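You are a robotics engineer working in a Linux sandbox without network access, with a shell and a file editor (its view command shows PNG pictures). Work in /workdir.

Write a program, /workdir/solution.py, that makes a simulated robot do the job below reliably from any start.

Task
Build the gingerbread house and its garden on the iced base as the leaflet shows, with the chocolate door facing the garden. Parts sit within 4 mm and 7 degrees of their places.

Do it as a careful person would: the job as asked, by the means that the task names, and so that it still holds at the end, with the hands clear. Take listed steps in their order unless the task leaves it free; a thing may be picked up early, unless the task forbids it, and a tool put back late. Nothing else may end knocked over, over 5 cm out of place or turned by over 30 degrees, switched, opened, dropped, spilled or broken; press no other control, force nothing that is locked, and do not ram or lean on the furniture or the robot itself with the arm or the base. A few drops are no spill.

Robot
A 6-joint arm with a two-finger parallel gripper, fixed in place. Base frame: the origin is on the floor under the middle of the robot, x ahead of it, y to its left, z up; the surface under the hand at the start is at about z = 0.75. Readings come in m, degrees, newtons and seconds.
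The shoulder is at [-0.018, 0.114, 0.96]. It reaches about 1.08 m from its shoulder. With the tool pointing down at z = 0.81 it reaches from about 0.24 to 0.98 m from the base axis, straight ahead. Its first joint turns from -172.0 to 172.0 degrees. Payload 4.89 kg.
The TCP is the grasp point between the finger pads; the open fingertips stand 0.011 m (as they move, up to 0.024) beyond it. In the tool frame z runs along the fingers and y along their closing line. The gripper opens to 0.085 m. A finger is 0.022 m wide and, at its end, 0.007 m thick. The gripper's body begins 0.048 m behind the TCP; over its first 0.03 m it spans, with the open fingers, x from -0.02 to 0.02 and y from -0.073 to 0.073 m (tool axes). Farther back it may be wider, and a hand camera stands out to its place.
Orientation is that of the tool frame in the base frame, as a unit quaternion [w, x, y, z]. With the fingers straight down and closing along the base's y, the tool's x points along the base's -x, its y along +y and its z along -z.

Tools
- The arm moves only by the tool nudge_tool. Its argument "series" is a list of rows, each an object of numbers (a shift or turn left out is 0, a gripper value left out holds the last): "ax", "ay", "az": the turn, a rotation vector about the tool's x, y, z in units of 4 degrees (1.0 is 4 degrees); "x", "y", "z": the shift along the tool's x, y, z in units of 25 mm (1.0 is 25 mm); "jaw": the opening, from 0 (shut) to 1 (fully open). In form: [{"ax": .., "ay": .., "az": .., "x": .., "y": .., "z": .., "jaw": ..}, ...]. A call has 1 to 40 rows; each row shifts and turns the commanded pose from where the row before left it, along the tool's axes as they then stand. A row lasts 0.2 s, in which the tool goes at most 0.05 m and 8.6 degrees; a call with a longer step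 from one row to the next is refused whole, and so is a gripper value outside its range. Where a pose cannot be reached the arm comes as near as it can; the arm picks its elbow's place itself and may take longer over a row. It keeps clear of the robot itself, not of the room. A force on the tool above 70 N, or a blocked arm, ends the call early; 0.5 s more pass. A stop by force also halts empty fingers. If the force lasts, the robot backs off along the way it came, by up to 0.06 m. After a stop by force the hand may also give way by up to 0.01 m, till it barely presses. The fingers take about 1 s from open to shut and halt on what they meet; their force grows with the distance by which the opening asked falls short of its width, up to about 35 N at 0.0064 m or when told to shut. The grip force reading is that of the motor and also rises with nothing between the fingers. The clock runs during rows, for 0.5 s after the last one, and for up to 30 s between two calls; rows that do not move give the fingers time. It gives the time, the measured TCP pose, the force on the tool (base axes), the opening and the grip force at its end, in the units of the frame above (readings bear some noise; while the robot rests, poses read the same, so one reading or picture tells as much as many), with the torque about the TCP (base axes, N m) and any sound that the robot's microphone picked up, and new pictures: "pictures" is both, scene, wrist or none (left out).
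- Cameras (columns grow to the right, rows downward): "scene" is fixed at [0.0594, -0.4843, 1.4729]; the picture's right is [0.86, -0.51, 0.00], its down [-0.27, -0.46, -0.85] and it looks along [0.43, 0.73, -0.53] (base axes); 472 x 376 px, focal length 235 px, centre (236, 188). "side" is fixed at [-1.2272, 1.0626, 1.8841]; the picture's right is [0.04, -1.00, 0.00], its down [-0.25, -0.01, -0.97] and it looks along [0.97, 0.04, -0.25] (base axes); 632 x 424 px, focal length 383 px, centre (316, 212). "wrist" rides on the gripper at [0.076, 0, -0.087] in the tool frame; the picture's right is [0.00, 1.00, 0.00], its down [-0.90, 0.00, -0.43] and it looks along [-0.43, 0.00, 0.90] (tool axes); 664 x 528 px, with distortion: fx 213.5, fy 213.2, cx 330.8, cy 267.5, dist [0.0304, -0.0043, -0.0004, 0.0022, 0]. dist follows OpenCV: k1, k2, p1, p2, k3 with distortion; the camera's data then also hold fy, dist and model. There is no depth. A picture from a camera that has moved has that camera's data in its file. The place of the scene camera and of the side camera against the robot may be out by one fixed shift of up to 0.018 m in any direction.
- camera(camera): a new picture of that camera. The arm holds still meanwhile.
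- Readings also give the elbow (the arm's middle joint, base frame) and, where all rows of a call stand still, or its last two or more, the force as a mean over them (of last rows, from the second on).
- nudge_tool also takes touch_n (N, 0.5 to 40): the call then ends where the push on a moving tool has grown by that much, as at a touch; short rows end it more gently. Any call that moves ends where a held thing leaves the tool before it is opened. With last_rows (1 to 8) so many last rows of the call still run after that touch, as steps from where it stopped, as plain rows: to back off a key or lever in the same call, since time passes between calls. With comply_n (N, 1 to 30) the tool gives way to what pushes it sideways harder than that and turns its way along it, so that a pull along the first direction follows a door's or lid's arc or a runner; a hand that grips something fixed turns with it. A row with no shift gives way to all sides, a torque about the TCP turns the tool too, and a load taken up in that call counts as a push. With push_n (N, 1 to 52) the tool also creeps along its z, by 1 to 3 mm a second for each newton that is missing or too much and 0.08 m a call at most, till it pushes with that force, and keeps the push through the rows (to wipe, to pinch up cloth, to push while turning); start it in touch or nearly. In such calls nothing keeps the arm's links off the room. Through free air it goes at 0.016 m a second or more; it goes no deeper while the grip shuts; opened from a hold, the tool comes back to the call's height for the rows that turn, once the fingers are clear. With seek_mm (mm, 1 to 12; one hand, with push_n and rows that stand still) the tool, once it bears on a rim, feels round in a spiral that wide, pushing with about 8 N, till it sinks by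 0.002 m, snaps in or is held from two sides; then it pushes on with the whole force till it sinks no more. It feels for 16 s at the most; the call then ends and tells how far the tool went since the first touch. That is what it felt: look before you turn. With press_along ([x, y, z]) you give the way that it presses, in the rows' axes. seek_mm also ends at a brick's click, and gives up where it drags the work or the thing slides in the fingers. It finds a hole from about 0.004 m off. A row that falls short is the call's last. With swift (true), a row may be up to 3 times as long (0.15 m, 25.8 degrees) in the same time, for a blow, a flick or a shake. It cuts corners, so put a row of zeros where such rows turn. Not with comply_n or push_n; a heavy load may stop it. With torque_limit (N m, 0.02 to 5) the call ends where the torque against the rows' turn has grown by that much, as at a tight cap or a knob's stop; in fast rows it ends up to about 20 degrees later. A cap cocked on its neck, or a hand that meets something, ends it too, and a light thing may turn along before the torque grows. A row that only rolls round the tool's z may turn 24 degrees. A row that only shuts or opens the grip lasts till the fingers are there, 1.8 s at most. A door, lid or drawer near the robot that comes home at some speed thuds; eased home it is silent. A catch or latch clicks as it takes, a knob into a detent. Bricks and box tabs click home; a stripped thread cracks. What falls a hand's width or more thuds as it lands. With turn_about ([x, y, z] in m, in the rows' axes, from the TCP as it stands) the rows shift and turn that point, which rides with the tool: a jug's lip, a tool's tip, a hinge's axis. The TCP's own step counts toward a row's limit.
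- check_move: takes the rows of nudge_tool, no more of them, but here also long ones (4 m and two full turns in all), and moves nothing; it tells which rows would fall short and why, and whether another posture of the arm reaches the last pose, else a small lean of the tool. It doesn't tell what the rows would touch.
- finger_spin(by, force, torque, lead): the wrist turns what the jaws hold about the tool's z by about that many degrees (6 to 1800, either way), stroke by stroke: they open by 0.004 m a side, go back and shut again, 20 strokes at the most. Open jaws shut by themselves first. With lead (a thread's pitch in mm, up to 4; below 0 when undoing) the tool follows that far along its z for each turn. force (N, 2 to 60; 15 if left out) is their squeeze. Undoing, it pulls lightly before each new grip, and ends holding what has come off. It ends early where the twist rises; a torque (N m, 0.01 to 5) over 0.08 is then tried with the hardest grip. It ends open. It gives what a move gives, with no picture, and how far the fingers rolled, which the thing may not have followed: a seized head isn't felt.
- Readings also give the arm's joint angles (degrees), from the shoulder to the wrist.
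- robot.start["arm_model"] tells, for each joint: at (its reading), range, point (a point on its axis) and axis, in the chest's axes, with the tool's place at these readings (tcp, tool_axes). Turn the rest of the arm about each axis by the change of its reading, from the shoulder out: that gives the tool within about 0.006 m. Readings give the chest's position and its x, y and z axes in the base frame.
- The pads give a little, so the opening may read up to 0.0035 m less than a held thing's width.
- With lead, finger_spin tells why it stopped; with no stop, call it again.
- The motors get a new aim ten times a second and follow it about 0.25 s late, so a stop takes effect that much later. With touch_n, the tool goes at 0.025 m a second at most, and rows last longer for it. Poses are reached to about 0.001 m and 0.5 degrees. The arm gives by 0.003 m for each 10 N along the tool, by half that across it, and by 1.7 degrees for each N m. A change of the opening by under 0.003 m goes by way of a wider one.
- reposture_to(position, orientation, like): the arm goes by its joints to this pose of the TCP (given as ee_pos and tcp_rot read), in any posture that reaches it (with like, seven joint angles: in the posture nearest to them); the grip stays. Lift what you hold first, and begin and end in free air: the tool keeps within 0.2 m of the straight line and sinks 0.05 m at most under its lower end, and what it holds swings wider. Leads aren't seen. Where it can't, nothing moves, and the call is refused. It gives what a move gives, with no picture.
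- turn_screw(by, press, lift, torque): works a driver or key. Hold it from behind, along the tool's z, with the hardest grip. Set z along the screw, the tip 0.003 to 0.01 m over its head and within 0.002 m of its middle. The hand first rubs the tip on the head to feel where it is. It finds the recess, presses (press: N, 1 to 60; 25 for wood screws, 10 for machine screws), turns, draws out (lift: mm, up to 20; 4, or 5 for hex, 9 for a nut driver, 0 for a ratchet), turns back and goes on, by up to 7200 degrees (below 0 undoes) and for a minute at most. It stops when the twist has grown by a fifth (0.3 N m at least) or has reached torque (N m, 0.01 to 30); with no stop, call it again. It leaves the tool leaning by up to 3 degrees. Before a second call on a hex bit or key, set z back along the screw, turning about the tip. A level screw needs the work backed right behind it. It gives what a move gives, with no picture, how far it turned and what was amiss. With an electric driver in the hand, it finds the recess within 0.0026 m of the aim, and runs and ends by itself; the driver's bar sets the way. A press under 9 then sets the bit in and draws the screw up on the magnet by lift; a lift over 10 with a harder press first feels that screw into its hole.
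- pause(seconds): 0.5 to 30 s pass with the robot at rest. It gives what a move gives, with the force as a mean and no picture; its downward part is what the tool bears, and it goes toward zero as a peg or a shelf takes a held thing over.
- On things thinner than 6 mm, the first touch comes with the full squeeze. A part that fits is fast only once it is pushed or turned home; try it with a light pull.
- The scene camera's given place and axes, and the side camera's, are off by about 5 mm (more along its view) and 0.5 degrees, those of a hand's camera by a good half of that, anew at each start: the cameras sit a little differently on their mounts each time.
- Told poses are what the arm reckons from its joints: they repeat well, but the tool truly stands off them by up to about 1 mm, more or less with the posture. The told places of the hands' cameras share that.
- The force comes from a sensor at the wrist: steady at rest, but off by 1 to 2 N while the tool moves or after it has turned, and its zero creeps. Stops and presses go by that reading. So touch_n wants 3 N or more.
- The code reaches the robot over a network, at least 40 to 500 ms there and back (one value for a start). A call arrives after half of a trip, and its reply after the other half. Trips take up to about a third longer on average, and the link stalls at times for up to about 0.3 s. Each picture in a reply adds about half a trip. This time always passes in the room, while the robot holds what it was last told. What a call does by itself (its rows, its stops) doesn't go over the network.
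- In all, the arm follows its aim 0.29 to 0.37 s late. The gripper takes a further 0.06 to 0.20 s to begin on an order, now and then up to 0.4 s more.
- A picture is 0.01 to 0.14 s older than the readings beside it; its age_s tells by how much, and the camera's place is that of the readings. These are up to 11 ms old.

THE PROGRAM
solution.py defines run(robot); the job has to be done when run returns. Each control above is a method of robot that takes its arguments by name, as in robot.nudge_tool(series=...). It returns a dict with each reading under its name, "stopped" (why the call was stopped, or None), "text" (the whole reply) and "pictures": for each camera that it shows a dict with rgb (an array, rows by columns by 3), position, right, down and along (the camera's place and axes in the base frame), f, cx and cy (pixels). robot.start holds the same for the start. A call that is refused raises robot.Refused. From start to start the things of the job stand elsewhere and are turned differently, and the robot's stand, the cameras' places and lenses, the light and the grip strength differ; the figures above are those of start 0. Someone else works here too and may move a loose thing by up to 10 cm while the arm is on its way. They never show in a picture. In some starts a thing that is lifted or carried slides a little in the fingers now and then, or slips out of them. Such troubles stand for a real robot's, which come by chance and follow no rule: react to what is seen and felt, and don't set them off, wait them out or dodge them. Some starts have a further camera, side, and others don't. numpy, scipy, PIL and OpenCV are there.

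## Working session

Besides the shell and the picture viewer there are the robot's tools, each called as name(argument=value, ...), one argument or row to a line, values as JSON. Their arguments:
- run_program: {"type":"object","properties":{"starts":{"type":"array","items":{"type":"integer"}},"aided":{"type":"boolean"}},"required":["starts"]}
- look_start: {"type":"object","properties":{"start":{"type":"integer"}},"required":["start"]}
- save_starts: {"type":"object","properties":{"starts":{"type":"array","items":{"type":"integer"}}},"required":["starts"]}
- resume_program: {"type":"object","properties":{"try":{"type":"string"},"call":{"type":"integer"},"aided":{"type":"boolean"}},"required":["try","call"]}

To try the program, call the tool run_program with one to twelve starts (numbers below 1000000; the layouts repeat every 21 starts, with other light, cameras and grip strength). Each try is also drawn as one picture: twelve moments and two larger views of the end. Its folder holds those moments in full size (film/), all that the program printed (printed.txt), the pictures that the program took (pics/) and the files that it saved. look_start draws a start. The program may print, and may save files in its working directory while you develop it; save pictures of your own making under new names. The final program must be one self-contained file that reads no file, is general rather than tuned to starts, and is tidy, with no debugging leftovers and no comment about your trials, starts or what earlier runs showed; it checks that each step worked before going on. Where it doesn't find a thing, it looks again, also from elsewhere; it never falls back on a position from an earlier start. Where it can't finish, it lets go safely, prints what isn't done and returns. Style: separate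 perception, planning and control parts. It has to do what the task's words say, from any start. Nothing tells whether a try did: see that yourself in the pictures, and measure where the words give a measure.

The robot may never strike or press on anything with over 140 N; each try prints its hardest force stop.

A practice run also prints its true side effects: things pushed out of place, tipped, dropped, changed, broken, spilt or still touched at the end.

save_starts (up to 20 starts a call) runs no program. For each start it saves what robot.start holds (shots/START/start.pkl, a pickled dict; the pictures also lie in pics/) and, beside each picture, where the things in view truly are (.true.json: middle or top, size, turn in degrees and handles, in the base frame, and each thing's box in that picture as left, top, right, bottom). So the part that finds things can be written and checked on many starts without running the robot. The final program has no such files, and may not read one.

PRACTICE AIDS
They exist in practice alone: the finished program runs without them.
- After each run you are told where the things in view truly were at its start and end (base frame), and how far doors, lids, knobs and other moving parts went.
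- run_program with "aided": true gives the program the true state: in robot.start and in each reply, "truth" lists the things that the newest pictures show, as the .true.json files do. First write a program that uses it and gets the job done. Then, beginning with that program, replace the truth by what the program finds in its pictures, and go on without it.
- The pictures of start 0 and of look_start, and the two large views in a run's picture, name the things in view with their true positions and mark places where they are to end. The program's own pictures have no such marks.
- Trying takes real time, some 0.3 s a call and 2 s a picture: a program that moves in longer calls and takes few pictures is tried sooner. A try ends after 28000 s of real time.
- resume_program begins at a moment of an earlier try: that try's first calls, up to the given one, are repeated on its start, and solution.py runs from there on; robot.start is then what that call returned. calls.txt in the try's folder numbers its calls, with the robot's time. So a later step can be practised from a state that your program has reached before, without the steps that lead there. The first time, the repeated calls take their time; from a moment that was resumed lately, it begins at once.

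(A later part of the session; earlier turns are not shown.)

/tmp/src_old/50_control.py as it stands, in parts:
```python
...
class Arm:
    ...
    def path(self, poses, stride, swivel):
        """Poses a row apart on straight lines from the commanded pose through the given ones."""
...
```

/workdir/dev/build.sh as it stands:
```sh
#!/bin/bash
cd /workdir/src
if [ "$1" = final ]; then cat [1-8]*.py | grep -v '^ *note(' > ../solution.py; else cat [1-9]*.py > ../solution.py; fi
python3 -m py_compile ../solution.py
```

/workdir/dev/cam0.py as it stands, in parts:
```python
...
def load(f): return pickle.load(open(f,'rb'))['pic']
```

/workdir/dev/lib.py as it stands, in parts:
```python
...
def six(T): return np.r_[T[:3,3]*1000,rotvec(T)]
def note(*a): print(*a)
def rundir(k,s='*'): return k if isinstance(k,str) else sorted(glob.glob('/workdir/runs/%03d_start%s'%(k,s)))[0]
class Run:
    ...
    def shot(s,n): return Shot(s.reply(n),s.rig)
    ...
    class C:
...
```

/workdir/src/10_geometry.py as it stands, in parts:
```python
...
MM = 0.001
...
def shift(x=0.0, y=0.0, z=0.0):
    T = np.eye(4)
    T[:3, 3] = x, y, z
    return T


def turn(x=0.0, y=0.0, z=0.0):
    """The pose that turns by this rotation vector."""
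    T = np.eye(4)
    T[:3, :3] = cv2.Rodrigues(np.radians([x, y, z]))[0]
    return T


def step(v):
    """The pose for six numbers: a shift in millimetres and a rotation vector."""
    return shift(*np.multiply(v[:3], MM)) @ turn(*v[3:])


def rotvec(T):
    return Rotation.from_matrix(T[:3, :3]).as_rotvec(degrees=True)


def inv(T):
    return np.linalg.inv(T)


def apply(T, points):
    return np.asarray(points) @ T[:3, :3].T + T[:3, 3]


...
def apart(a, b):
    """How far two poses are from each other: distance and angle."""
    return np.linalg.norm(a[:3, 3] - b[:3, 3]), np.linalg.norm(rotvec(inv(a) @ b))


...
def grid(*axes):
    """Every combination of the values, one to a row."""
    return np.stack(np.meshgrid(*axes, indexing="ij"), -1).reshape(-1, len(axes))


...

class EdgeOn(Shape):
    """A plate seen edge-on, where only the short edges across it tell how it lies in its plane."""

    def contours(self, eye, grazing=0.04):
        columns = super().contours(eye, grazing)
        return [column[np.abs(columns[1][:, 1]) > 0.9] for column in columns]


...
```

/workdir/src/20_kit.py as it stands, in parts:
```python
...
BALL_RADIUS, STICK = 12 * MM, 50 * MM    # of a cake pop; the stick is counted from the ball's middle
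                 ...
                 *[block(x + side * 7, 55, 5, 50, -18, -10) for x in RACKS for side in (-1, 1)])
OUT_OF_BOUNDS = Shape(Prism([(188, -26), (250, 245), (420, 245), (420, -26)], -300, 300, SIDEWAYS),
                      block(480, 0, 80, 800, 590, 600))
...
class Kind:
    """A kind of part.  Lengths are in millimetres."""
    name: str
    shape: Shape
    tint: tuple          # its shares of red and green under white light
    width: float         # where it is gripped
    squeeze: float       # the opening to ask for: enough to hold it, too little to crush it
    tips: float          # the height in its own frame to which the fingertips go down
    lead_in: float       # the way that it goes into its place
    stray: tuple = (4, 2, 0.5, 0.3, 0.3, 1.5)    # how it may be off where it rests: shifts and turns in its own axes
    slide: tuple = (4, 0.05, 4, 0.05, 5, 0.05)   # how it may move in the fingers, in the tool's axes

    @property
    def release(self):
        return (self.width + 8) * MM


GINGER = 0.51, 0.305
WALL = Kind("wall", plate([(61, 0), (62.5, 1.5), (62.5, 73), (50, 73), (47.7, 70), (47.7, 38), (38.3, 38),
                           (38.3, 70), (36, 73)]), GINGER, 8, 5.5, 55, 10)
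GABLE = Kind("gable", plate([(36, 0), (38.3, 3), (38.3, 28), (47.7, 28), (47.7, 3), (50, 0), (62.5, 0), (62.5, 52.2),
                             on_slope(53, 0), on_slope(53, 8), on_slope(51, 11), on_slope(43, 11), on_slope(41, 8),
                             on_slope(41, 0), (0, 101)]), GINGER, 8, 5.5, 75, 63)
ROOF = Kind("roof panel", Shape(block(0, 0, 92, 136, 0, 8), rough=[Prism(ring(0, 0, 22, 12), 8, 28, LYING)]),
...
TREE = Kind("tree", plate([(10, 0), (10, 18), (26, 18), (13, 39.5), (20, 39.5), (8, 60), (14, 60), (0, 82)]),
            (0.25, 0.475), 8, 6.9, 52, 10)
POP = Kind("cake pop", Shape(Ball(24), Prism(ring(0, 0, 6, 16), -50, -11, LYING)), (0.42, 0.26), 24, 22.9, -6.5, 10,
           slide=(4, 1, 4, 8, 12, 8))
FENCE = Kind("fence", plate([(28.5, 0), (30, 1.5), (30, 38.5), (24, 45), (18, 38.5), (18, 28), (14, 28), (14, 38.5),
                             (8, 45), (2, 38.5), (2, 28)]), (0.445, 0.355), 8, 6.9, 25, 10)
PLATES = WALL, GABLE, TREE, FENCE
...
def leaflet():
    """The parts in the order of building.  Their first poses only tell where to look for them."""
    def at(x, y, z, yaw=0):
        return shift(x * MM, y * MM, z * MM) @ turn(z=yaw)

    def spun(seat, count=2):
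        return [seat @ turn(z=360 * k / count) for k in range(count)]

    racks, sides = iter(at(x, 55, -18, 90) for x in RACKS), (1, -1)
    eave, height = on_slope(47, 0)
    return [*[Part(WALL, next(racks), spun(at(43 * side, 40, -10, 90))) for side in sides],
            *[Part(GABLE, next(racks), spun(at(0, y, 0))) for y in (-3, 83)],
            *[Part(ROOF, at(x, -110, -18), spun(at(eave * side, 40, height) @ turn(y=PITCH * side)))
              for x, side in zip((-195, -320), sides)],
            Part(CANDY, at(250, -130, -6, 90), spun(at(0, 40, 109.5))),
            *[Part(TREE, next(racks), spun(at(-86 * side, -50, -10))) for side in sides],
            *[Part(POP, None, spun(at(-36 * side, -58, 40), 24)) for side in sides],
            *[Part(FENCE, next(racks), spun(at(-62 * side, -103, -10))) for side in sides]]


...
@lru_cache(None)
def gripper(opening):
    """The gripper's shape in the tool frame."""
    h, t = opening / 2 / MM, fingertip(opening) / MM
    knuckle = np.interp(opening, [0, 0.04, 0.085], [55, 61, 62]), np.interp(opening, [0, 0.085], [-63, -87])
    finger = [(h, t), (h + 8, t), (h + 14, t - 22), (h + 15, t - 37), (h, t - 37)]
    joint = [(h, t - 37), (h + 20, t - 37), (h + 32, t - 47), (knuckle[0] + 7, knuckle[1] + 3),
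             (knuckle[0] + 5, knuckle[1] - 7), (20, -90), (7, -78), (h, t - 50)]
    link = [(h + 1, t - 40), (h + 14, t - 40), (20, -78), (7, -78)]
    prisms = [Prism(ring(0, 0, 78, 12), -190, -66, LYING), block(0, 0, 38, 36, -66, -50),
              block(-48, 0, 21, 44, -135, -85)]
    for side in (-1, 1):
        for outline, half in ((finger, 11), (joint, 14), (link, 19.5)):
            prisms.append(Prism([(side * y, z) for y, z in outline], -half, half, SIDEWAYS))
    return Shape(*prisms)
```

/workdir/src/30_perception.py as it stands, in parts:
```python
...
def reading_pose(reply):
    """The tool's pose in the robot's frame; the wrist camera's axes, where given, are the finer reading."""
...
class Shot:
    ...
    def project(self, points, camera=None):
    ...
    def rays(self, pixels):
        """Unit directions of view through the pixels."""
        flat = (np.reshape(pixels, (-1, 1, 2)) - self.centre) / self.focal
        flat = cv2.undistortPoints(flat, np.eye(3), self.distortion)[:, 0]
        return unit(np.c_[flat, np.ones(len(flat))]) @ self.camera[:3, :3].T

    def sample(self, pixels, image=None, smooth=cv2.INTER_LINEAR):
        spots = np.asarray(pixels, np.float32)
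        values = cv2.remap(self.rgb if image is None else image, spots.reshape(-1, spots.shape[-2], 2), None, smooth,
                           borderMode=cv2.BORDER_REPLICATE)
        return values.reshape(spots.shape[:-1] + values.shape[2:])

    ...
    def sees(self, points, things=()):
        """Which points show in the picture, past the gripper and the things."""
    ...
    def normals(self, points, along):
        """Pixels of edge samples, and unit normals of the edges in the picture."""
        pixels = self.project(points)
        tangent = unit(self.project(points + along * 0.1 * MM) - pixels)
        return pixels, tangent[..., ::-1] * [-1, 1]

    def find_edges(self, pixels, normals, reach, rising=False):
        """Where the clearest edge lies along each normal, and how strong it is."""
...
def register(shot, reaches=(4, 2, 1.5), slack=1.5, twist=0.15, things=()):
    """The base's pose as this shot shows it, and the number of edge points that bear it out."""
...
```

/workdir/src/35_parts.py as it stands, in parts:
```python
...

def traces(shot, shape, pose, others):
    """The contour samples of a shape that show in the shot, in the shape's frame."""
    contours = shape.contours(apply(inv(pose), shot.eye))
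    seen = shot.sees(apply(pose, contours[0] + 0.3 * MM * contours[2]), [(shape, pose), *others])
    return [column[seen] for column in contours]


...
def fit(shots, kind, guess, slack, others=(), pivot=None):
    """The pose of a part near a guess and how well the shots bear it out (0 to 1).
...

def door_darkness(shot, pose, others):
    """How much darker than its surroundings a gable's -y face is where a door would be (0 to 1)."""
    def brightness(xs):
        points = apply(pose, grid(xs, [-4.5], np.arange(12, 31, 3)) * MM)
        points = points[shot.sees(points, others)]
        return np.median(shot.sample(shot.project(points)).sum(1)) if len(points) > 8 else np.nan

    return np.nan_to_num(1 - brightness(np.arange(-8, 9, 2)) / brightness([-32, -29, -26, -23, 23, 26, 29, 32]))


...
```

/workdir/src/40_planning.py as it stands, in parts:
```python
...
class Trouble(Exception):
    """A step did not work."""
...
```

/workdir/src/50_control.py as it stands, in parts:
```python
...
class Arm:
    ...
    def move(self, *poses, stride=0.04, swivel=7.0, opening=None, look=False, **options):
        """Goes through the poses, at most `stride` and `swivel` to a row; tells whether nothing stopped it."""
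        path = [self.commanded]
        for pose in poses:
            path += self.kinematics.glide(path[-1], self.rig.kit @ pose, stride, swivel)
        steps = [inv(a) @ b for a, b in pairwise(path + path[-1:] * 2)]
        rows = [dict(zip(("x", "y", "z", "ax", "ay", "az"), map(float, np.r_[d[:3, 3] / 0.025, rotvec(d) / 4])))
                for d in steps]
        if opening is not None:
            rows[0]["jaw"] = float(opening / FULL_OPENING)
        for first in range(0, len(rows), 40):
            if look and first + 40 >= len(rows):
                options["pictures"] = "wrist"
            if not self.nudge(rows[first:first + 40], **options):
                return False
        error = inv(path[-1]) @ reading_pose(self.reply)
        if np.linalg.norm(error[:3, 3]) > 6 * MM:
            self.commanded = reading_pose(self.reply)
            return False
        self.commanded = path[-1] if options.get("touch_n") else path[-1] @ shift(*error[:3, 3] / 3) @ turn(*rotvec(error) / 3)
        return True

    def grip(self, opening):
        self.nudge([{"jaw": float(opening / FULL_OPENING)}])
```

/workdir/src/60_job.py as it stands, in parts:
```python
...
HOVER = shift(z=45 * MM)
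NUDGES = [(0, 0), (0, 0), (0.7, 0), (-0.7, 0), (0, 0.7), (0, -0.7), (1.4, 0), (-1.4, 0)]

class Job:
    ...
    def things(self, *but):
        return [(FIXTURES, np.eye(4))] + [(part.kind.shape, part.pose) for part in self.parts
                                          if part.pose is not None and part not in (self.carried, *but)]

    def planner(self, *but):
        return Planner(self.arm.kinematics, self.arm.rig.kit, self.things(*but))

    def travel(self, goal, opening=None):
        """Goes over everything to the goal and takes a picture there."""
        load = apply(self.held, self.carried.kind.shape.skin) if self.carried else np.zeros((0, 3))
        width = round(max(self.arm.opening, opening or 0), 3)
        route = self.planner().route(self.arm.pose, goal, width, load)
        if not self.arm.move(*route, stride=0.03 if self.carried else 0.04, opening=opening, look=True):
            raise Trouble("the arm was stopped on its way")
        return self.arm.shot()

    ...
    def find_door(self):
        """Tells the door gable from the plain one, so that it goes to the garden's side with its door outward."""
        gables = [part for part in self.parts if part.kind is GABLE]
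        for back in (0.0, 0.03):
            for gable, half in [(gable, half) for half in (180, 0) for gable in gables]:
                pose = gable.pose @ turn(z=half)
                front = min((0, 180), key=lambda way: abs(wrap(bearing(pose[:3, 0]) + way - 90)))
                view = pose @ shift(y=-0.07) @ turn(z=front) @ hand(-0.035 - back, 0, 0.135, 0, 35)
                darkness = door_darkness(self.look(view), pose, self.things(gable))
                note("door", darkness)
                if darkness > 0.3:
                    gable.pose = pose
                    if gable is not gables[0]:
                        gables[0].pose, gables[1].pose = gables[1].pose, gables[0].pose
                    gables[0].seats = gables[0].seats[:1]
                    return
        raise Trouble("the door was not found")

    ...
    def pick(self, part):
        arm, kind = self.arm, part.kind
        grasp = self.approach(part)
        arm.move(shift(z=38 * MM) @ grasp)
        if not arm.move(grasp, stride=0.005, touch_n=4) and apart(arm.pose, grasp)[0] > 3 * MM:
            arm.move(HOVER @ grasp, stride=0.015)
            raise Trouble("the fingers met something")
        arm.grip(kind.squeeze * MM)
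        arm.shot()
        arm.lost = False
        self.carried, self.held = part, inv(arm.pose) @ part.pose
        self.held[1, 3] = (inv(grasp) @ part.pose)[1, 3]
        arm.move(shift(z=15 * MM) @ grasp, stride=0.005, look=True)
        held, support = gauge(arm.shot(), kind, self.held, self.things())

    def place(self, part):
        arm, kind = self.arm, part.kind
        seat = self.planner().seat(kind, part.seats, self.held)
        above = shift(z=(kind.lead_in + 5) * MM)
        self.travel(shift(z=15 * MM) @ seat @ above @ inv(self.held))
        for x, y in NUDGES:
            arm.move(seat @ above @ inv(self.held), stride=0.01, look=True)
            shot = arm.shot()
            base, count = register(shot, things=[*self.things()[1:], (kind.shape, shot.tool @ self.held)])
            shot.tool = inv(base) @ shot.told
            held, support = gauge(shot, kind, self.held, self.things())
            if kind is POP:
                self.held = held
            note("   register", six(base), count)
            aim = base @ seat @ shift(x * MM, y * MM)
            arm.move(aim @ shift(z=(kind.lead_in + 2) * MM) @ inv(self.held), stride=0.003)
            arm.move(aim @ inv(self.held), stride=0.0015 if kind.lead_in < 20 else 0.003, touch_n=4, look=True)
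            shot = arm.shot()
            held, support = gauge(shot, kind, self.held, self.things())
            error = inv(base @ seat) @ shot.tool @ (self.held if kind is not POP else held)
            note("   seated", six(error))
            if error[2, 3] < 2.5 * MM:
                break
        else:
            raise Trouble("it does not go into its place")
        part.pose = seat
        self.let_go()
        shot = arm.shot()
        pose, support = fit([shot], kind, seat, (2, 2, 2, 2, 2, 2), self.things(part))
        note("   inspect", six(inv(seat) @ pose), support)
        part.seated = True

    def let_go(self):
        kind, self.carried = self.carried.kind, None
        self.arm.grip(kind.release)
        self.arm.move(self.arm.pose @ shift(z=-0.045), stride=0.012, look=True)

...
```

```bash
cd /workdir/dev; cat > /tmp/t.py <<'E'
from lib import *
out=pickle.load(open(rundir(13,0)+'/out.pkl','rb'))
st=pickle.load(open(f'/workdir/shots/0/start.pkl','rb')); C=reading_pose(st)
for tag,rows,k,o in out:
    for row in rows: C=C@step([25*row.get(a,0) for a in 'xyz']+[4*row.get(a,0) for a in ('ax','ay','az')])
    if tag in ('3mm1','0.3x','12mm1'): print(tag,C[:3,3]*1000,np.round(np.array(o['ee_pos'])*1000,1).tolist(),o['joint angles'])
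P=[];A=[]
for run,k in ((12,0),(12,1),(10,0),(7,0)):
    r=Run(run,k); p=[];a=[]
    for n,c in r.calls.items():
        if c['call']=='nudge_tool' and c['pictures'] and not c['stopped']:
            M=reading_pose(c); p.append(M[:3,3]*1000); a.append(Rotation.from_matrix(M[:3,:3]).as_euler('xyz',degrees=True))
    print(len(p),np.abs(np.exp(2j*np.pi*np.array(p)).mean(0)),np.abs(np.exp(2j*np.pi*np.array(a)/0.5).mean(0)))
E
python3 - < /tmp/t.py
```

```text
3mm1 [ 419.78  248.30  927.70] [419.5, 248.5, 927.4] [16.7, -1.4, 0.0, 124.7, 123.0, 89.9, 42.8]
3mm1 [ 419.78  248.30  930.70] [419.4, 248.4, 930.5] [16.7, -1.7, 0.0, 124.5, 122.5, 89.9, 42.8]
3mm1 [ 419.78  248.30  927.70] [419.7, 248.7, 927.2] [16.7, -1.4, 0.0, 124.7, 123.0, 89.9, 42.8]
3mm1 [ 419.78  248.30  930.70] [419.5, 248.4, 930.3] [16.7, -1.7, 0.0, 124.4, 122.5, 89.9, 42.8]
3mm1 [ 419.78  248.30  927.70] [419.4, 248.4, 927.5] [16.7, -1.5, 0.0, 124.7, 123.0, 89.9, 42.8]
3mm1 [ 419.78  248.30  930.70] [420.4, 247.9, 930.4] [16.6, -1.7, 0.0, 124.4, 122.4, 89.9, 42.7]
3mm1 [ 419.78  248.30  927.70] [420.3, 248.1, 927.5] [16.6, -1.4, 0.0, 124.7, 123.0, 89.9, 42.7]
3mm1 [ 419.78  248.30  930.70] [420.4, 247.9, 930.3] [16.6, -1.7, 0.0, 124.4, 122.4, 89.9, 42.7]
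3mm1 [ 419.78  248.30  927.70] [420.4, 248.0, 927.2] [16.6, -1.4, 0.0, 124.7, 123.0, 89.9, 42.7]
3mm1 [ 419.78  248.30  930.70] [420.3, 247.9, 930.5] [16.7, -1.7, 0.0, 124.4, 122.5, 89.9, 42.7]
3mm1 [ 419.78  248.30  927.70] [420.4, 247.8, 927.5] [16.7, -1.4, 0.0, 124.7, 123.0, 89.9, 42.7]
3mm1 [ 419.78  248.30  930.70] [420.3, 248.1, 930.5] [16.7, -1.7, 0.0, 124.4, 122.5, 89.9, 42.7]
12mm1 [ 419.77  248.29  918.70] [420.0, 248.4, 918.6] [16.7, -0.6, 0.0, 125.4, 124.6, 89.9, 42.8]
12mm1 [ 419.78  248.30  930.70] [420.0, 248.2, 930.4] [16.7, -1.7, 0.0, 124.4, 122.5, 89.9, 42.8]
12mm1 [ 419.77  248.29  918.70] [420.1, 248.3, 918.4] [16.7, -0.6, 0.0, 125.4, 124.6, 89.9, 42.8]
12mm1 [ 419.78  248.30  930.70] [419.9, 248.5, 930.2] [16.7, -1.7, 0.0, 124.4, 122.5, 89.9, 42.8]
12mm1 [ 419.77  248.29  918.70] [420.0, 248.3, 918.3] [16.7, -0.6, 0.0, 125.4, 124.6, 89.9, 42.8]
12mm1 [ 419.78  248.30  930.70] [419.8, 248.3, 930.1] [16.7, -1.6, 0.0, 124.4, 122.5, 89.9, 42.8]
12mm1 [ 419.77  248.29  918.70] [419.7, 248.2, 918.5] [16.7, -0.6, 0.0, 125.4, 124.6, 89.9, 42.8]
12mm1 [ 419.78  248.30  930.70] [419.6, 248.3, 930.1] [16.7, -1.7, 0.0, 124.4, 122.5, 89.9, 42.8]
12mm1 [ 419.77  248.29  918.70] [419.6, 248.6, 918.6] [16.7, -0.6, 0.0, 125.4, 124.6, 89.9, 42.8]
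12mm1 [ 419.78  248.30  930.70] [419.7, 248.4, 930.2] [16.7, -1.7, 0.0, 124.5, 122.5, 89.9, 42.8]
12mm1 [ 419.77  248.29  918.70] [419.6, 248.4, 918.7] [16.7, -0.6, 0.0, 125.5, 124.6, 89.9, 42.8]
12mm1 [ 419.78  248.30  930.70] [419.6, 248.4, 930.5] [16.7, -1.7, 0.0, 124.4, 122.4, 89.9, 42.8]
0.3x [ 419.50  248.42  918.70] [420.0, 249.0, 918.1] [16.8, -0.5, 0.0, 125.4, 124.6, 89.9, 42.9]
0.3x [ 419.24  248.55  918.70] [420.0, 249.0, 918.1] [16.8, -0.5, 0.0, 125.4, 124.6, 89.9, 42.9]
0.3x [ 418.97  248.69  918.70] [419.2, 249.3, 918.4] [16.9, -0.6, 0.0, 125.5, 124.6, 89.9, 43.0]
0.3x [ 418.70  248.82  918.70] [419.2, 249.3, 918.3] [16.9, -0.6, 0.0, 125.5, 124.6, 89.9, 43.0]
0.3x [ 418.43  248.95  918.70] [419.2, 249.3, 918.3] [16.9, -0.6, 0.0, 125.5, 124.6, 89.9, 43.0]
0.3x [ 418.16  249.08  918.70] [419.2, 249.3, 918.3] [16.9, -0.6, 0.0, 125.5, 124.6, 89.9, 43.0]
0.3x [ 417.89  249.21  918.70] [417.8, 249.1, 918.2] [16.9, -0.8, 0.0, 125.7, 124.6, 89.9, 43.0]
0.3x [ 417.62  249.34  918.70] [417.8, 249.1, 918.1] [16.9, -0.8, 0.0, 125.7, 124.6, 89.9, 43.0]
0.3x [ 417.35  249.48  918.70] [417.8, 249.0, 918.1] [16.9, -0.8, 0.0, 125.7, 124.6, 89.9, 43.0]
0.3x [ 417.08  249.61  918.70] [417.0, 249.5, 918.3] [17.0, -0.8, 0.0, 125.7, 124.6, 89.9, 43.1]
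0.3x [ 416.81  249.74  918.70] [417.0, 249.5, 918.2] [17.0, -0.8, 0.0, 125.7, 124.6, 89.9, 43.1]
0.3x [ 416.54  249.87  918.70] [417.0, 249.5, 918.3] [17.0, -0.8, 0.0, 125.7, 124.6, 89.9, 43.1]
30 [ 0.17  0.13  0.31] [ 0.35  0.26  0.09]
27 [ 0.24  0.06  0.19] [ 0.26  0.23  0.85]
21 [ 0.66  0.05  0.19] [ 0.18  0.43  0.59]
69 [ 0.17  0.12  0.06] [ 0.19  0.64  0.34]
```

```bash
cd /workdir; grep -v '^  #' runs/008_start0/log.txt | head -20 | cut -c1-200; cat runs/008_start0/printed.txt | cut -c1-220 | head -40; python3 - <<'E'
import pickle
for d in ('008_start0','007_start0'):
    cs=pickle.load(open(f'/workdir/runs/{d}/calls.pkl','rb'))
    for a,c,b in zip(cs,cs[1:],cs[2:]):
        s=c['args'].get('series',[])
        if len(s)==1 and 'jaw' in s[0] and s[0]['jaw']*0.085<a['width']: print(d[:3],c['n'],'from',a['width'],'asked',round(s[0]['jaw']*85,1),'->',c['width'],c['gripper_force'],'next',b['width'],b['gripper_force'],round(c['time']-a['time'],1),'heard' in c['text'])
E
```

```text
spot 0.8740214109420776
spot 0.9399482607841492
cal [569.25 222.44 775.63   0.00   0.00 -45.08] [ 2.38  1.07  6.81  0.15 -0.03  0.11] 0.9980842911877394
real time 373.8184154033661 cpu 3.828131262
tree 0.5 0.0084 0.1 0.0084 0.1 False False
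tree 1 0.008 2.9 0.008 2.9 False False
tree 1.5 0.008 6.8 0.008 6.8 False False
tree 2 0.008 7.5 0.008 7.5 False False
tree 2.5 0.0105 20.4 0.0105 20.4 True True
fence 1 0.008 3.0 0.008 3.0 False False
fence 2 0.008 6.8 0.008 6.8 False False
fence 2.5 0.0111 21.5 0.0111 21.5 True True
pop 0.5 0.0235 0.3 0.0235 0.5 False False
pop 1 0.0235 0.7 0.0235 0.4 False False
pop 1.5 0.0229 0.5 0.0229 0.7 False False
pop 2 0.0225 0.6 0.0225 1.1 False False
pop 2.5 0.0212 0.0 0.0212 0.0 False False
pop 3 0.0212 0.1 0.0212 0.0 False False
pop 4 0.0204 0.1 0.0204 0.1 False False
pop 5 0.0185 2.9 0.0185 1.8 False False
pop 6 0.0189 2.1 0.0189 2.0 False False
roof 0 0.0229 1.5 0.0225 0.7 False False
roof 1 0.0221 4.3 0.0221 4.3 False False
roof 1.5 0.0216 6.0 0.0216 6.8 False False
roof 2 0.0216 7.2 0.0216 7.7 False False
roof 2.5 0.0216 8.7 0.0216 8.3 False False
roof 3 0.0216 11.1 0.0216 10.4 False False
roof 3.5 0.0216 10.9 0.0216 11.0 False False
roof 4 0.0212 14.7 0.0212 14.4 False False
roof 5 0.0212 19.3 0.0212 18.5 False False
roof 6 0.0212 19.6 0.0212 19.6 False False
008 8 from 0.0199 asked 7.5 -> 0.0084 0.1 next 0.0155 0.0 1.3 False
008 10 from 0.0155 asked 7.0 -> 0.008 2.9 next 0.0147 0.0 1.6 False
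008 12 from 0.0147 asked 6.5 -> 0.008 6.8 next 0.0147 0.1 1.4 False
008 14 from 0.0147 asked 6.0 -> 0.008 7.5 next 0.0147 0.0 1.6 False
008 16 from 0.0147 asked 5.5 -> 0.0105 20.4 next 0.0145 0.1 2.2 True
008 20 from 0.0204 asked 7.0 -> 0.008 3.0 next 0.0147 0.0 1.6 False
008 22 from 0.0147 asked 6.0 -> 0.008 6.8 next 0.0147 0.0 1.4 False
008 24 from 0.0147 asked 5.5 -> 0.0111 21.5 next 0.0151 0.4 2.0 True
008 28 from 0.0363 asked 23.5 -> 0.0235 0.3 next 0.0235 0.5 1.3 False
008 31 from 0.0313 asked 23.0 -> 0.0235 0.7 next 0.0235 0.4 1.6 False
008 34 from 0.0315 asked 22.5 -> 0.0229 0.5 next 0.0229 0.7 1.6 False
008 37 from 0.0309 asked 22.0 -> 0.0225 0.6 next 0.0225 1.1 1.8 False
008 40 from 0.0309 asked 21.5 -> 0.0212 0.0 next 0.0212 0.0 2.5 False
008 43 from 0.0313 asked 21.0 -> 0.0212 0.1 next 0.0212 0.0 1.7 False
008 46 from 0.0313 asked 20.0 -> 0.0204 0.1 next 0.0204 0.1 1.7 False
008 49 from 0.0313 asked 19.0 -> 0.0185 2.9 next 0.0185 1.8 1.8 False
008 52 from 0.0309 asked 18.0 -> 0.0189 2.1 next 0.0189 2.0 2.0 False
008 57 from 0.0344 asked 22.0 -> 0.0229 1.5 next 0.0225 0.7 1.3 False
008 60 from 0.0283 asked 21.0 -> 0.0221 4.3 next 0.0221 4.3 1.5 False
008 63 from 0.0288 asked 20.5 -> 0.0216 6.0 next 0.0216 6.8 1.5 False
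008 66 from 0.0292 asked 20.0 -> 0.0216 7.2 next 0.0216 7.7 1.7 False
008 69 from 0.0292 asked 19.5 -> 0.0216 8.7 next 0.0216 8.3 1.5 False
008 72 from 0.0292 asked 19.0 -> 0.0216 11.1 next 0.0216 10.4 1.5 False
008 75 from 0.0288 asked 18.5 -> 0.0216 10.9 next 0.0216 11.0 2.4 False
008 78 from 0.0288 asked 18.0 -> 0.0212 14.7 next 0.0212 14.4 1.7 False
008 81 from 0.0283 asked 17.0 -> 0.0212 19.3 next 0.0212 18.5 1.8 False
008 84 from 0.0292 asked 16.0 -> 0.0212 19.6 next 0.0212 19.6 2.3 False
007 12 from 0.0204 asked 0.0 -> 0.0063 34.2 next 0.0063 33.4 1.6 False
007 22 from 0.0199 asked 0.0 -> 0.0061 33.8 next 0.0061 33.5 1.8 False
007 32 from 0.0199 asked 0.0 -> 0.0061 33.9 next 0.0061 33.7 1.8 False
007 42 from 0.0199 asked 0.0 -> 0.0057 33.9 next 0.0057 33.4 1.6 False
007 52 from 0.0399 asked 0.0 -> 0.0189 34.6 next 0.0176 34.8 1.8 False
007 62 from 0.0403 asked 0.0 -> 0.0176 34.5 next 0.0151 35.5 1.8 False
007 72 from 0.0265 asked 0.0 -> 0.012 34.2 next 0.012 35.2 1.6 False
007 82 from 0.0195 asked 0.0 -> 0.0088 34.9 next 0.0088 35.1 1.5 True
007 92 from 0.0195 asked 0.0 -> 0.0111 34.7 next 0.0111 35.1 1.5 True
007 102 from 0.0195 asked 0.0 -> 0.0147 34.7 next 0.0145 34.5 1.6 True
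007 112 from 0.0199 asked 0.0 -> 0.008 34.9 next 0.008 34.3 1.8 True
```

```bash
cd /workdir/src; python3 - <<'E'
p='10_geometry.py'; s=open(p).read()
a=s.index('class EdgeOn'); b=s.index('LYING =')
s=s[:a]+'''class Tracing(Shape):
    """Contour samples as one picture showed them; they hold as long as the point of view changes little."""

    def __init__(self, columns):
        super().__init__()
        self.columns = columns

    def contours(self, eye, grazing=None):
        return self.columns


'''+s[b:]
open(p,'w').write(s)
p='35_parts.py'; s=open(p).read()
s=s[:s.index('def door_darkness')]+'''def door_strength(shot, pose, others):
    """How much less red than its surroundings a gable's -y face is where a door would be (0 to 1)."""
    def redness(xs):
        points = apply(pose, grid(xs, [-6], np.arange(12, 31, 3)) * MM)
        points = points[shot.sees(points, others)]
        if len(points) < 9:
            return np.nan
        colours = shot.sample(shot.project(points))
        return np.median((colours[:, 0] - colours[:, 2]) / (colours.sum(1) + 10))

    flanking = redness([-32, -29, -26, -23, 23, 26, 29, 32])
    return np.nan_to_num(1 - redness(np.arange(-8, 9, 2)) / flanking) if flanking > 0.15 else 0.0


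def trace_held(shot, kind, held):
    """The held part's edges as they show now.  Of a plate, which is seen edge-on, only those across it count."""
    pose = shot.tool @ held
    points, along, out, rim = traces(shot, kind.shape, pose, [(FIXTURES, np.eye(4))], 0.04)
    placed = apply(pose, points)
    found, strength = shot.find_edges(*shot.normals(placed, along @ pose[:3, :3].T), 2.5)
    keep = (strength > 1.5) & ((np.abs(along[:, 1]) > 0.9) | (kind not in PLATES))
    points = shot.eye + shot.rays(found) * np.linalg.norm(placed - shot.eye, axis=1, keepdims=True)
    return Tracing([column[keep] for column in (apply(inv(pose), points), along, out, rim)])


def follow_held(shot, kind, tracing, held, others):
    """The pose of the held part in the tool frame, and how well the shot bears it out (0 to 1)."""
    seen = replace(kind, shape=tracing)
    pads = shot.tool @ shift(z=12 * MM)
    kept, slid = (fit([shot], seen, shot.tool @ held, scale * np.array(kind.slide), others, pads) for scale in (0.05, 1))
    note("   follow", six(inv(pads) @ kept[0] @ inv(held) @ shift(z=12*MM)), round(kept[1], 2), six(inv(pads) @ slid[0] @ inv(held) @ shift(z=12*MM)), round(slid[1], 2))
    return (inv(shot.tool) @ slid[0], slid[1]) if slid[1] > kept[1] + 0.12 else (held, kept[1])
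'''
s=s.replace('''def traces(shot, shape, pose, others):''','''def traces(shot, shape, pose, others, grazing=0.2):''').replace("contours = shape.contours(apply(inv(pose), shot.eye))","contours = shape.contours(apply(inv(pose), shot.eye), grazing)")
open(p,'w').write(s)
E
cd ../dev; cat > /tmp/t.py <<'E'
from lib import *
r=Run(12,0)
for n,(x,half) in zip(r.pics[-8:],[(x,h) for h in (180,0) for x in (-0.275,-0.325)]*2):
    print(n,door_strength(r.shot(n),shift(x,0.055,-0.018)@turn(z=90+half),[(GABLE.shape,shift(-0.6-x,0.055,-0.018)@turn(z=90))]))
def test(r,n0,ns,kind):
    held=r.calls[n0+1]['held']; tr=trace_held(r.shot(n0),kind,held); print(len(tr.columns[0]),tr.columns[3].sum(),np.unique(np.round(tr.columns[0][:,::2]*1000/2).astype(int)*2,axis=0).tolist())
    for n in ns:
        s=r.shot(n); print(n,end=''); follow_held(s,kind,tr,held,[(FIXTURES,np.eye(4))])
r=Run(12,1)
test(r,15,[16,17,18,20],WALL); test(r,27,[28,29,30,32,33,35,36,39,45,51],WALL)
r=Run(12,0); test(r,15,[16,17,18,20],WALL)
E
python3 - < /tmp/t.py
```

```text
35 1.0277488
36 0.01696229
37 -0.012043476
38 0.05586648
39 1.0306
40 -0.020896077
41 0.02772832
42 -0.02696526
34 12 [[-62, 2], [-62, 74], [-50, 74], [-48, 70], [-38, 70], [-36, 74], [36, 74], [48, 70], [50, 74]]
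16   follow [ 0.00 -0.00 -0.00 -0.00 -0.01  0.00] 1.0 [ 0.00  0.00  0.00 -0.00 -0.01  0.00] 1.0
17   follow [ 0.02 -0.00 -0.01  0.00 -0.01  0.00] 1.0 [ 0.05 -0.00 -0.06  0.00  0.00  0.00] 1.0
18   follow [ 0.03 -0.00 -0.01  0.00 -0.00 -0.00] 1.0 [ 0.85 -0.00 -1.49  0.00  1.15 -0.00] 1.0
20   follow [ 0.02 -0.00  0.00 -0.00 -0.01  0.00] 1.0 [ 0.04 -0.00 -0.02 -0.00  0.00  0.00] 1.0
35 12 [[-62, 2], [-62, 74], [-50, 74], [-48, 70], [-38, 70], [-36, 72], [36, 74], [48, 70], [50, 74]]
28   follow [-0.01  0.00  0.00 -0.00 -0.00 -0.00] 1.0 [-0.02 -0.00  0.02 -0.00 -0.01 -0.00] 1.0
29   follow [ 0.03  0.00 -0.02 -0.00 -0.00  0.00] 1.0 [ 1.43  0.00 -2.46 -0.00  1.87  0.00] 1.0
30   follow [ 0.02 -0.00 -0.00 -0.00 -0.01  0.00] 1.0 [ 0.70  0.00 -1.16 -0.00  0.85  0.00] 1.0
32   follow [-0.15  0.00 -0.02 -0.00  0.13  0.00] 0.5 [-0.63 -0.00  0.27 -0.00  0.49  0.00] 1.0
33   follow [-0.11  0.00 -0.04  0.00  0.13  0.00] 0.33 [-0.23  0.00 -0.40 -0.00  0.85 -0.00] 1.0
35   follow [ 0.00 -0.00  0.01  0.00  0.04 -0.00] 0.38 [-1.94  0.00  0.57 -0.00  1.49  0.00] 1.0
36   follow [-0.05  0.00 -0.01 -0.00 -0.02  0.00] 0.58 [-1.11  0.00 -0.69 -0.00  2.30 -0.00] 1.0
39   follow [-0.01  0.00  0.00 -0.00 -0.00  0.00] 0.5 [-1.19  0.00 -0.53  0.00  2.35 -0.00] 1.0
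45   follow [ 0.02 -0.00  0.03 -0.00  0.04  0.00] 0.42 [-1.39  0.00 -0.49  0.00  2.74 -0.00] 1.0
51   follow [ 0.00 -0.00  0.01  0.00  0.02 -0.00] 0.25 [-1.72  0.00 -0.94 -0.00  4.91  0.00] 0.75
43 16 [[-62, 2], [-62, 72], [-50, 74], [-48, 70], [-38, 38], [-38, 70], [-36, 72], [-36, 74], [36, 74], [48, 70], [50, 74], [62, 74]]
16   follow [-0.02  0.00  0.00  0.00 -0.01 -0.00] 1.0 [-0.04  0.00  0.04  0.00 -0.03 -0.00] 1.0
17   follow [ 0.01  0.00  0.01 -0.00  0.01  0.00] 0.94 [ 0.50 -0.00 -0.94 -0.00  0.77  0.00] 1.0
18   follow [ 0.02 -0.00 -0.01 -0.00  0.07  0.00] 0.75 [ 0.27 -0.00 -0.51 -0.00  0.45  0.00] 1.0
20   follow [ 0.01 -0.00  0.00 -0.00  0.01 -0.00] 1.0 [ 0.17 -0.00 -0.30 -0.00  0.24 -0.00] 1.0
```

```bash
cd /workdir/src; python3 - <<'E'
p='20_kit.py'; s=open(p).read()
s=s.replace("GINGER, 8, 5.5, 55, 10)","GINGER, 8, 4.5, 55, 12)").replace("GINGER, 8, 5.5, 75, 63)","GINGER, 8, 4.5, 75, 62)")
s=s.replace("8, 6.9, 52, 10)","8, 6.6, 52, 12)").replace("8, 6.9, 25, 10)","8, 6.6, 25, 12)")
s=s.replace("40, -10, 90)","40, -12, 90)").replace("-50, -10)))","-50, -12)))").replace("-103, -10)))","-103, -12)))").replace("-58, 40), 24)","-58, 38), 24)").replace("22.9, -6.5, 10,","22.9, -6.5, 12,")
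s=s.replace("[(188, -26), (250, 245)","[(158, -26), (250, 245)")
s=s.replace('''    @property
    def release(self):''','''    @property
    def foot(self):
        """The points of its underside."""
        points = self.shape.skin
        return points[points[:, 2] < points[:, 2].min() + 0.5 * MM]

    @property
    def release(self):''')
open(p,'w').write(s)
p='50_control.py'; s=open(p).read()
a=s.index("        error = inv(path[-1])"); b=s.index("    def grip")
s=s[:a]+'''        reached = reading_pose(self.reply)
        if apart(path[0], path[-1])[0] > 10 * MM:
            path[-1] = path[-1] @ turn(*rotvec(inv(path[-1]) @ reached) / 3)
        self.commanded = shift(*reached[:3, 3] - path[-1][:3, 3]) @ path[-1]
        return apart(path[-1], reached)[0] < 6 * MM

    def align(self, pose, points, way):
        """Comes to the pose along `way` again and again, till the points (tool frame) stand a hair from their aims.

        The arm moves in steps of about a millimetre, so each coming ends a little differently."""
        aim = pose
        for count in range(14):
            self.move(shift(*-2 * MM * way) @ aim, aim)
            errors = apply(self.pose, points) - apply(pose, points)
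            if np.linalg.norm(np.cross(errors, way), axis=1).max() < (0.33 + 0.025 * count) * MM:
                break
            aim = shift(*self.pose[:3, 3] - pose[:3, 3] - errors.mean(0)) @ pose
        note("   align", count, errors.mean(0) * 1000, np.linalg.norm(np.cross(errors, way), axis=1).max() * 1000)

    def advance(self, offset, **options):
        """Shifts the tool from where it is."""
        return self.move(shift(*offset) @ inv(self.rig.kit) @ self.commanded, **options)

'''+s[b:]
open(p,'w').write(s)
p='60_job.py'; s=open(p).read()
s=s.replace("darkness = door_darkness(","strength = door_strength(").replace('note("door", darkness)','note("door", strength)').replace("darkness > 0.3","strength > 0.5")
s=s.replace("NUDGES = [(0, 0), (0, 0), (0.7, 0), (-0.7, 0), (0, 0.7), (0, -0.7), (1.4, 0), (-1.4, 0)]","NUDGES = [(0, 0), (0.6, 0), (-0.6, 0), (0, 0.5), (0, -0.5), (1.2, 0), (-1.2, 0)]")
a=s.index("        arm.grip(kind.squeeze"); b=s.index("    def let_go")
s=s[:a]+'''        arm.grip(kind.squeeze * MM)
        arm.lost = False
        self.carried, self.held = part, inv(grasp) @ part.pose
        self.held[::2, 3] -= (inv(grasp) @ arm.pose)[::2, 3]
        self.tracing = kind.shape if kind is POP else trace_held(arm.shot(), kind, self.held)
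        arm.move(shift(z=15 * MM) @ grasp, stride=0.005, look=True)
        self.feel(arm.shot())

    def feel(self, shot):
        """Follows the held part in the fingers; tells how far it has slid."""
        kind, before = self.carried.kind, self.held
        if kind is POP:
            pose, support = fit([shot], POP, shot.tool @ self.held, POP.slide, self.things(), shot.tool @ shift(z=17 * MM))
            self.held = inv(shot.tool) @ pose
            note("   pop", self.held[:3, 3] * 1000, apply(self.held, [0, 0, -STICK]) * 1000, support)
        else:
            self.held, support = follow_held(shot, kind, self.tracing, self.held, self.things())
        return apart(before, self.held)

    def place(self, part):
        arm, kind = self.arm, part.kind
        seat = self.planner().seat(kind, part.seats, self.held)
        way = -seat[:3, 2]
        above = seat @ shift(z=(kind.lead_in + 5) * MM)
        self.travel(shift(z=15 * MM) @ above @ inv(self.held), look=False)
        for x, y in NUDGES:
            arm.move(above @ inv(self.held), stride=0.01, look=True)
            shot = arm.shot()
            base, count = register(shot, things=[*self.things()[1:], (kind.shape, shot.tool @ self.held)])
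            self.feel(shot)
            note("   register", six(base), count)
            aim = base @ seat @ shift(x * MM, y * MM, (kind.lead_in + 2.5) * MM)
            arm.align(aim @ inv(self.held), apply(self.held, kind.foot), way)
            arm.advance(way * (kind.lead_in + 2.5) * MM, stride=0.0015 if kind.lead_in < 20 else 0.003, touch_n=5, look=True)
            shot = arm.shot()
            self.feel(shot)
            error = inv(base @ seat) @ shot.tool @ self.held
            note("   seated", six(error))
            if error[2, 3] < 2.5 * MM:
                break
        else:
            raise Trouble("it does not go into its place")
        part.pose = seat
        self.let_go()
        shot = arm.shot()
        pose, support = fit([shot], kind, seat, (2, 2, 2, 2, 2, 2), self.things(part))
        note("   inspect", six(inv(seat) @ pose), support)
        part.seated = True

'''+s[b:]
s=s.replace('''    def travel(self, goal, opening=None):
        """Goes over everything to the goal and takes a picture there."""''','''    def travel(self, goal, opening=None, look=True):
        """Goes over everything to the goal and takes a picture there."""''').replace('''opening=opening, look=True):
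            raise Trouble("the arm was stopped on its way")
        return self.arm.shot()''','''opening=opening, look=look):
            raise Trouble("the arm was stopped on its way")
        return self.arm.shot() if look else None''')
open(p,'w').write(s)
E
../dev/build.sh; cat > ../dev/sum.sh <<'E'
#!/bin/bash
# summary of logs: sum.sh RUN [START]
for d in /workdir/runs/$(printf %03d $1)_start${2:-*}; do echo "## $d"; grep -v '^  #' $d/log.txt | cut -c1-${W:-150}; done
E
chmod +x ../dev/sum.sh
```

```text
(no output)
```

run_program(
  starts=[0,1],
  aided=true,
)

```text
start 0: the program ran to its end; ended at 492 s after 188 calls; force stops 0; side effects: house tree0 broken; picture: runs/015_start0/film.png
truly, at the start (base frame, m): gingerbread wall middle [0.481, 0.389, 0.794], turned -135.0 degrees; door gable middle [0.413, 0.457, 0.808], turned -135.0 degrees; roof panel middle [0.354, 0.283, 0.772], turned 135.0 degrees; biscuit tree middle [0.735, 0.134, 0.799], turned -135.0 degrees; biscuit fence middle [0.803, 0.067, 0.78], turned -135.0 degrees; cake pop middle [0.686, 0.091, 0.766], turned -84.0 degrees; gingerbread wall middle [0.449, 0.421, 0.794], turned -135.0 degrees; plain gable middle [0.378, 0.491, 0.808], turned -135.0 degrees; roof panel middle [0.265, 0.371, 0.772], turned 135.0 degrees; biscuit tree middle [0.767, 0.103, 0.799], turned -135.0 degrees; biscuit fence middle [0.834, 0.035, 0.78], turned -135.0 degrees; cake pop middle [0.732, -0.011, 0.791], turned 135.0 degrees; candy stick middle [0.654, -0.046, 0.77], turned 45.0 degrees; iced base middle [0.569, 0.223, 0.767], turned -45.0 degrees; gingerbread leaflet middle [0.763, 0.476, 0.883], turned -41.0 degrees; grey pastry board middle [0.555, 0.209, 0.761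], turned -45.0 degrees
truly, at the end (base frame, m): gingerbread wall middle [0.627, 0.22, 0.801], turned -135.0 degrees; door gable middle [0.566, 0.22, 0.826], turned -45.0 degrees; roof panel middle [0.63, 0.219, 0.859], turned 135.0 degrees; biscuit tree middle [-14.213, 2.051, -59.959], turned -135.0 degrees; biscuit fence middle [0.803, 0.067, 0.78], turned -135.0 degrees; cake pop middle [0.362, 0.3, 0.766], turned -46.0 degrees; gingerbread wall middle [0.567, 0.281, 0.801], turned -135.0 degrees; plain gable middle [0.627, 0.281, 0.826], turned 135.0 degrees; roof panel middle [0.565, 0.285, 0.859], turned 135.0 degrees; biscuit tree middle [0.595, 0.127, 0.806], turned -45.0 degrees; biscuit fence middle [0.834, 0.035, 0.78], turned -135.0 degrees; cake pop middle [0.732, -0.011, 0.791], turned 135.0 degrees; candy stick middle [0.597, 0.251, 0.884], turned -45.0 degrees; grey pastry board middle [0.555, 0.209, 0.761], turned -45.0 degrees; iced base middle [0.569, 0.223, 0.767], turned -45.0 degrees
Not done: the fingers met something

start 1: the program ran to its end; ended at 481 s after 182 calls; force stops 0; side effects: none; picture: runs/015_start1/film.png
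truly, at the start (base frame, m): gingerbread wall middle [0.552, 0.53, 0.794], turned -135.0 degrees; door gable middle [0.483, 0.599, 0.808], turned -135.0 degrees; roof panel middle [0.424, 0.424, 0.772], turned 135.0 degrees; biscuit tree middle [0.806, 0.276, 0.799], turned -135.0 degrees; biscuit fence middle [0.873, 0.209, 0.78], turned -135.0 degrees; cake pop middle [0.558, 0.193, 0.766], turned -113.0 degrees; gingerbread wall middle [0.52, 0.562, 0.794], turned -135.0 degrees; plain gable middle [0.449, 0.633, 0.808], turned -135.0 degrees; roof panel middle [0.336, 0.513, 0.772], turned 135.0 degrees; biscuit tree middle [0.838, 0.244, 0.799], turned -135.0 degrees; biscuit fence middle [0.905, 0.177, 0.78], turned -135.0 degrees; cake pop middle [0.8, 0.317, 0.766], turned 134.0 degrees; candy stick middle [0.725, 0.095, 0.77], turned 45.0 degrees; grey pastry board middle [0.626, 0.35, 0.761], turned -45.0 degrees; iced base middle [0.64, 0.364, 0.767], turned -45.0 degrees
truly, at the end (base frame, m): gingerbread wall middle [0.699, 0.362, 0.801], turned -135.0 degrees; door gable middle [0.637, 0.361, 0.826], turned -45.0 degrees; roof panel middle [0.701, 0.36, 0.859], turned 135.0 degrees; biscuit tree middle [0.544, 0.389, 0.806], turned 135.0 degrees; biscuit fence middle [0.873, 0.209, 0.78], turned -135.0 degrees; cake pop middle [0.558, 0.193, 0.766], turned -113.0 degrees; gingerbread wall middle [0.638, 0.423, 0.801], turned -135.0 degrees; plain gable middle [0.699, 0.423, 0.826], turned 135.0 degrees; roof panel middle [0.635, 0.425, 0.859], turned 135.0 degrees; biscuit tree middle [0.665, 0.268, 0.806], turned -45.0 degrees; biscuit fence middle [0.905, 0.177, 0.78], turned -135.0 degrees; cake pop middle [0.8, 0.317, 0.766], turned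 134.0 degrees; candy stick middle [0.668, 0.392, 0.884], turned -45.0 degrees; iced base middle [0.64, 0.364, 0.767], turned -45.0 degrees; grey pastry board middle [0.626, 0.35, 0.761], turned -45.0 degrees; gingerbread leaflet middle [0.855, 0.587, 0.883], turned -34.0 degrees
Not done: there is no room to grip it
```

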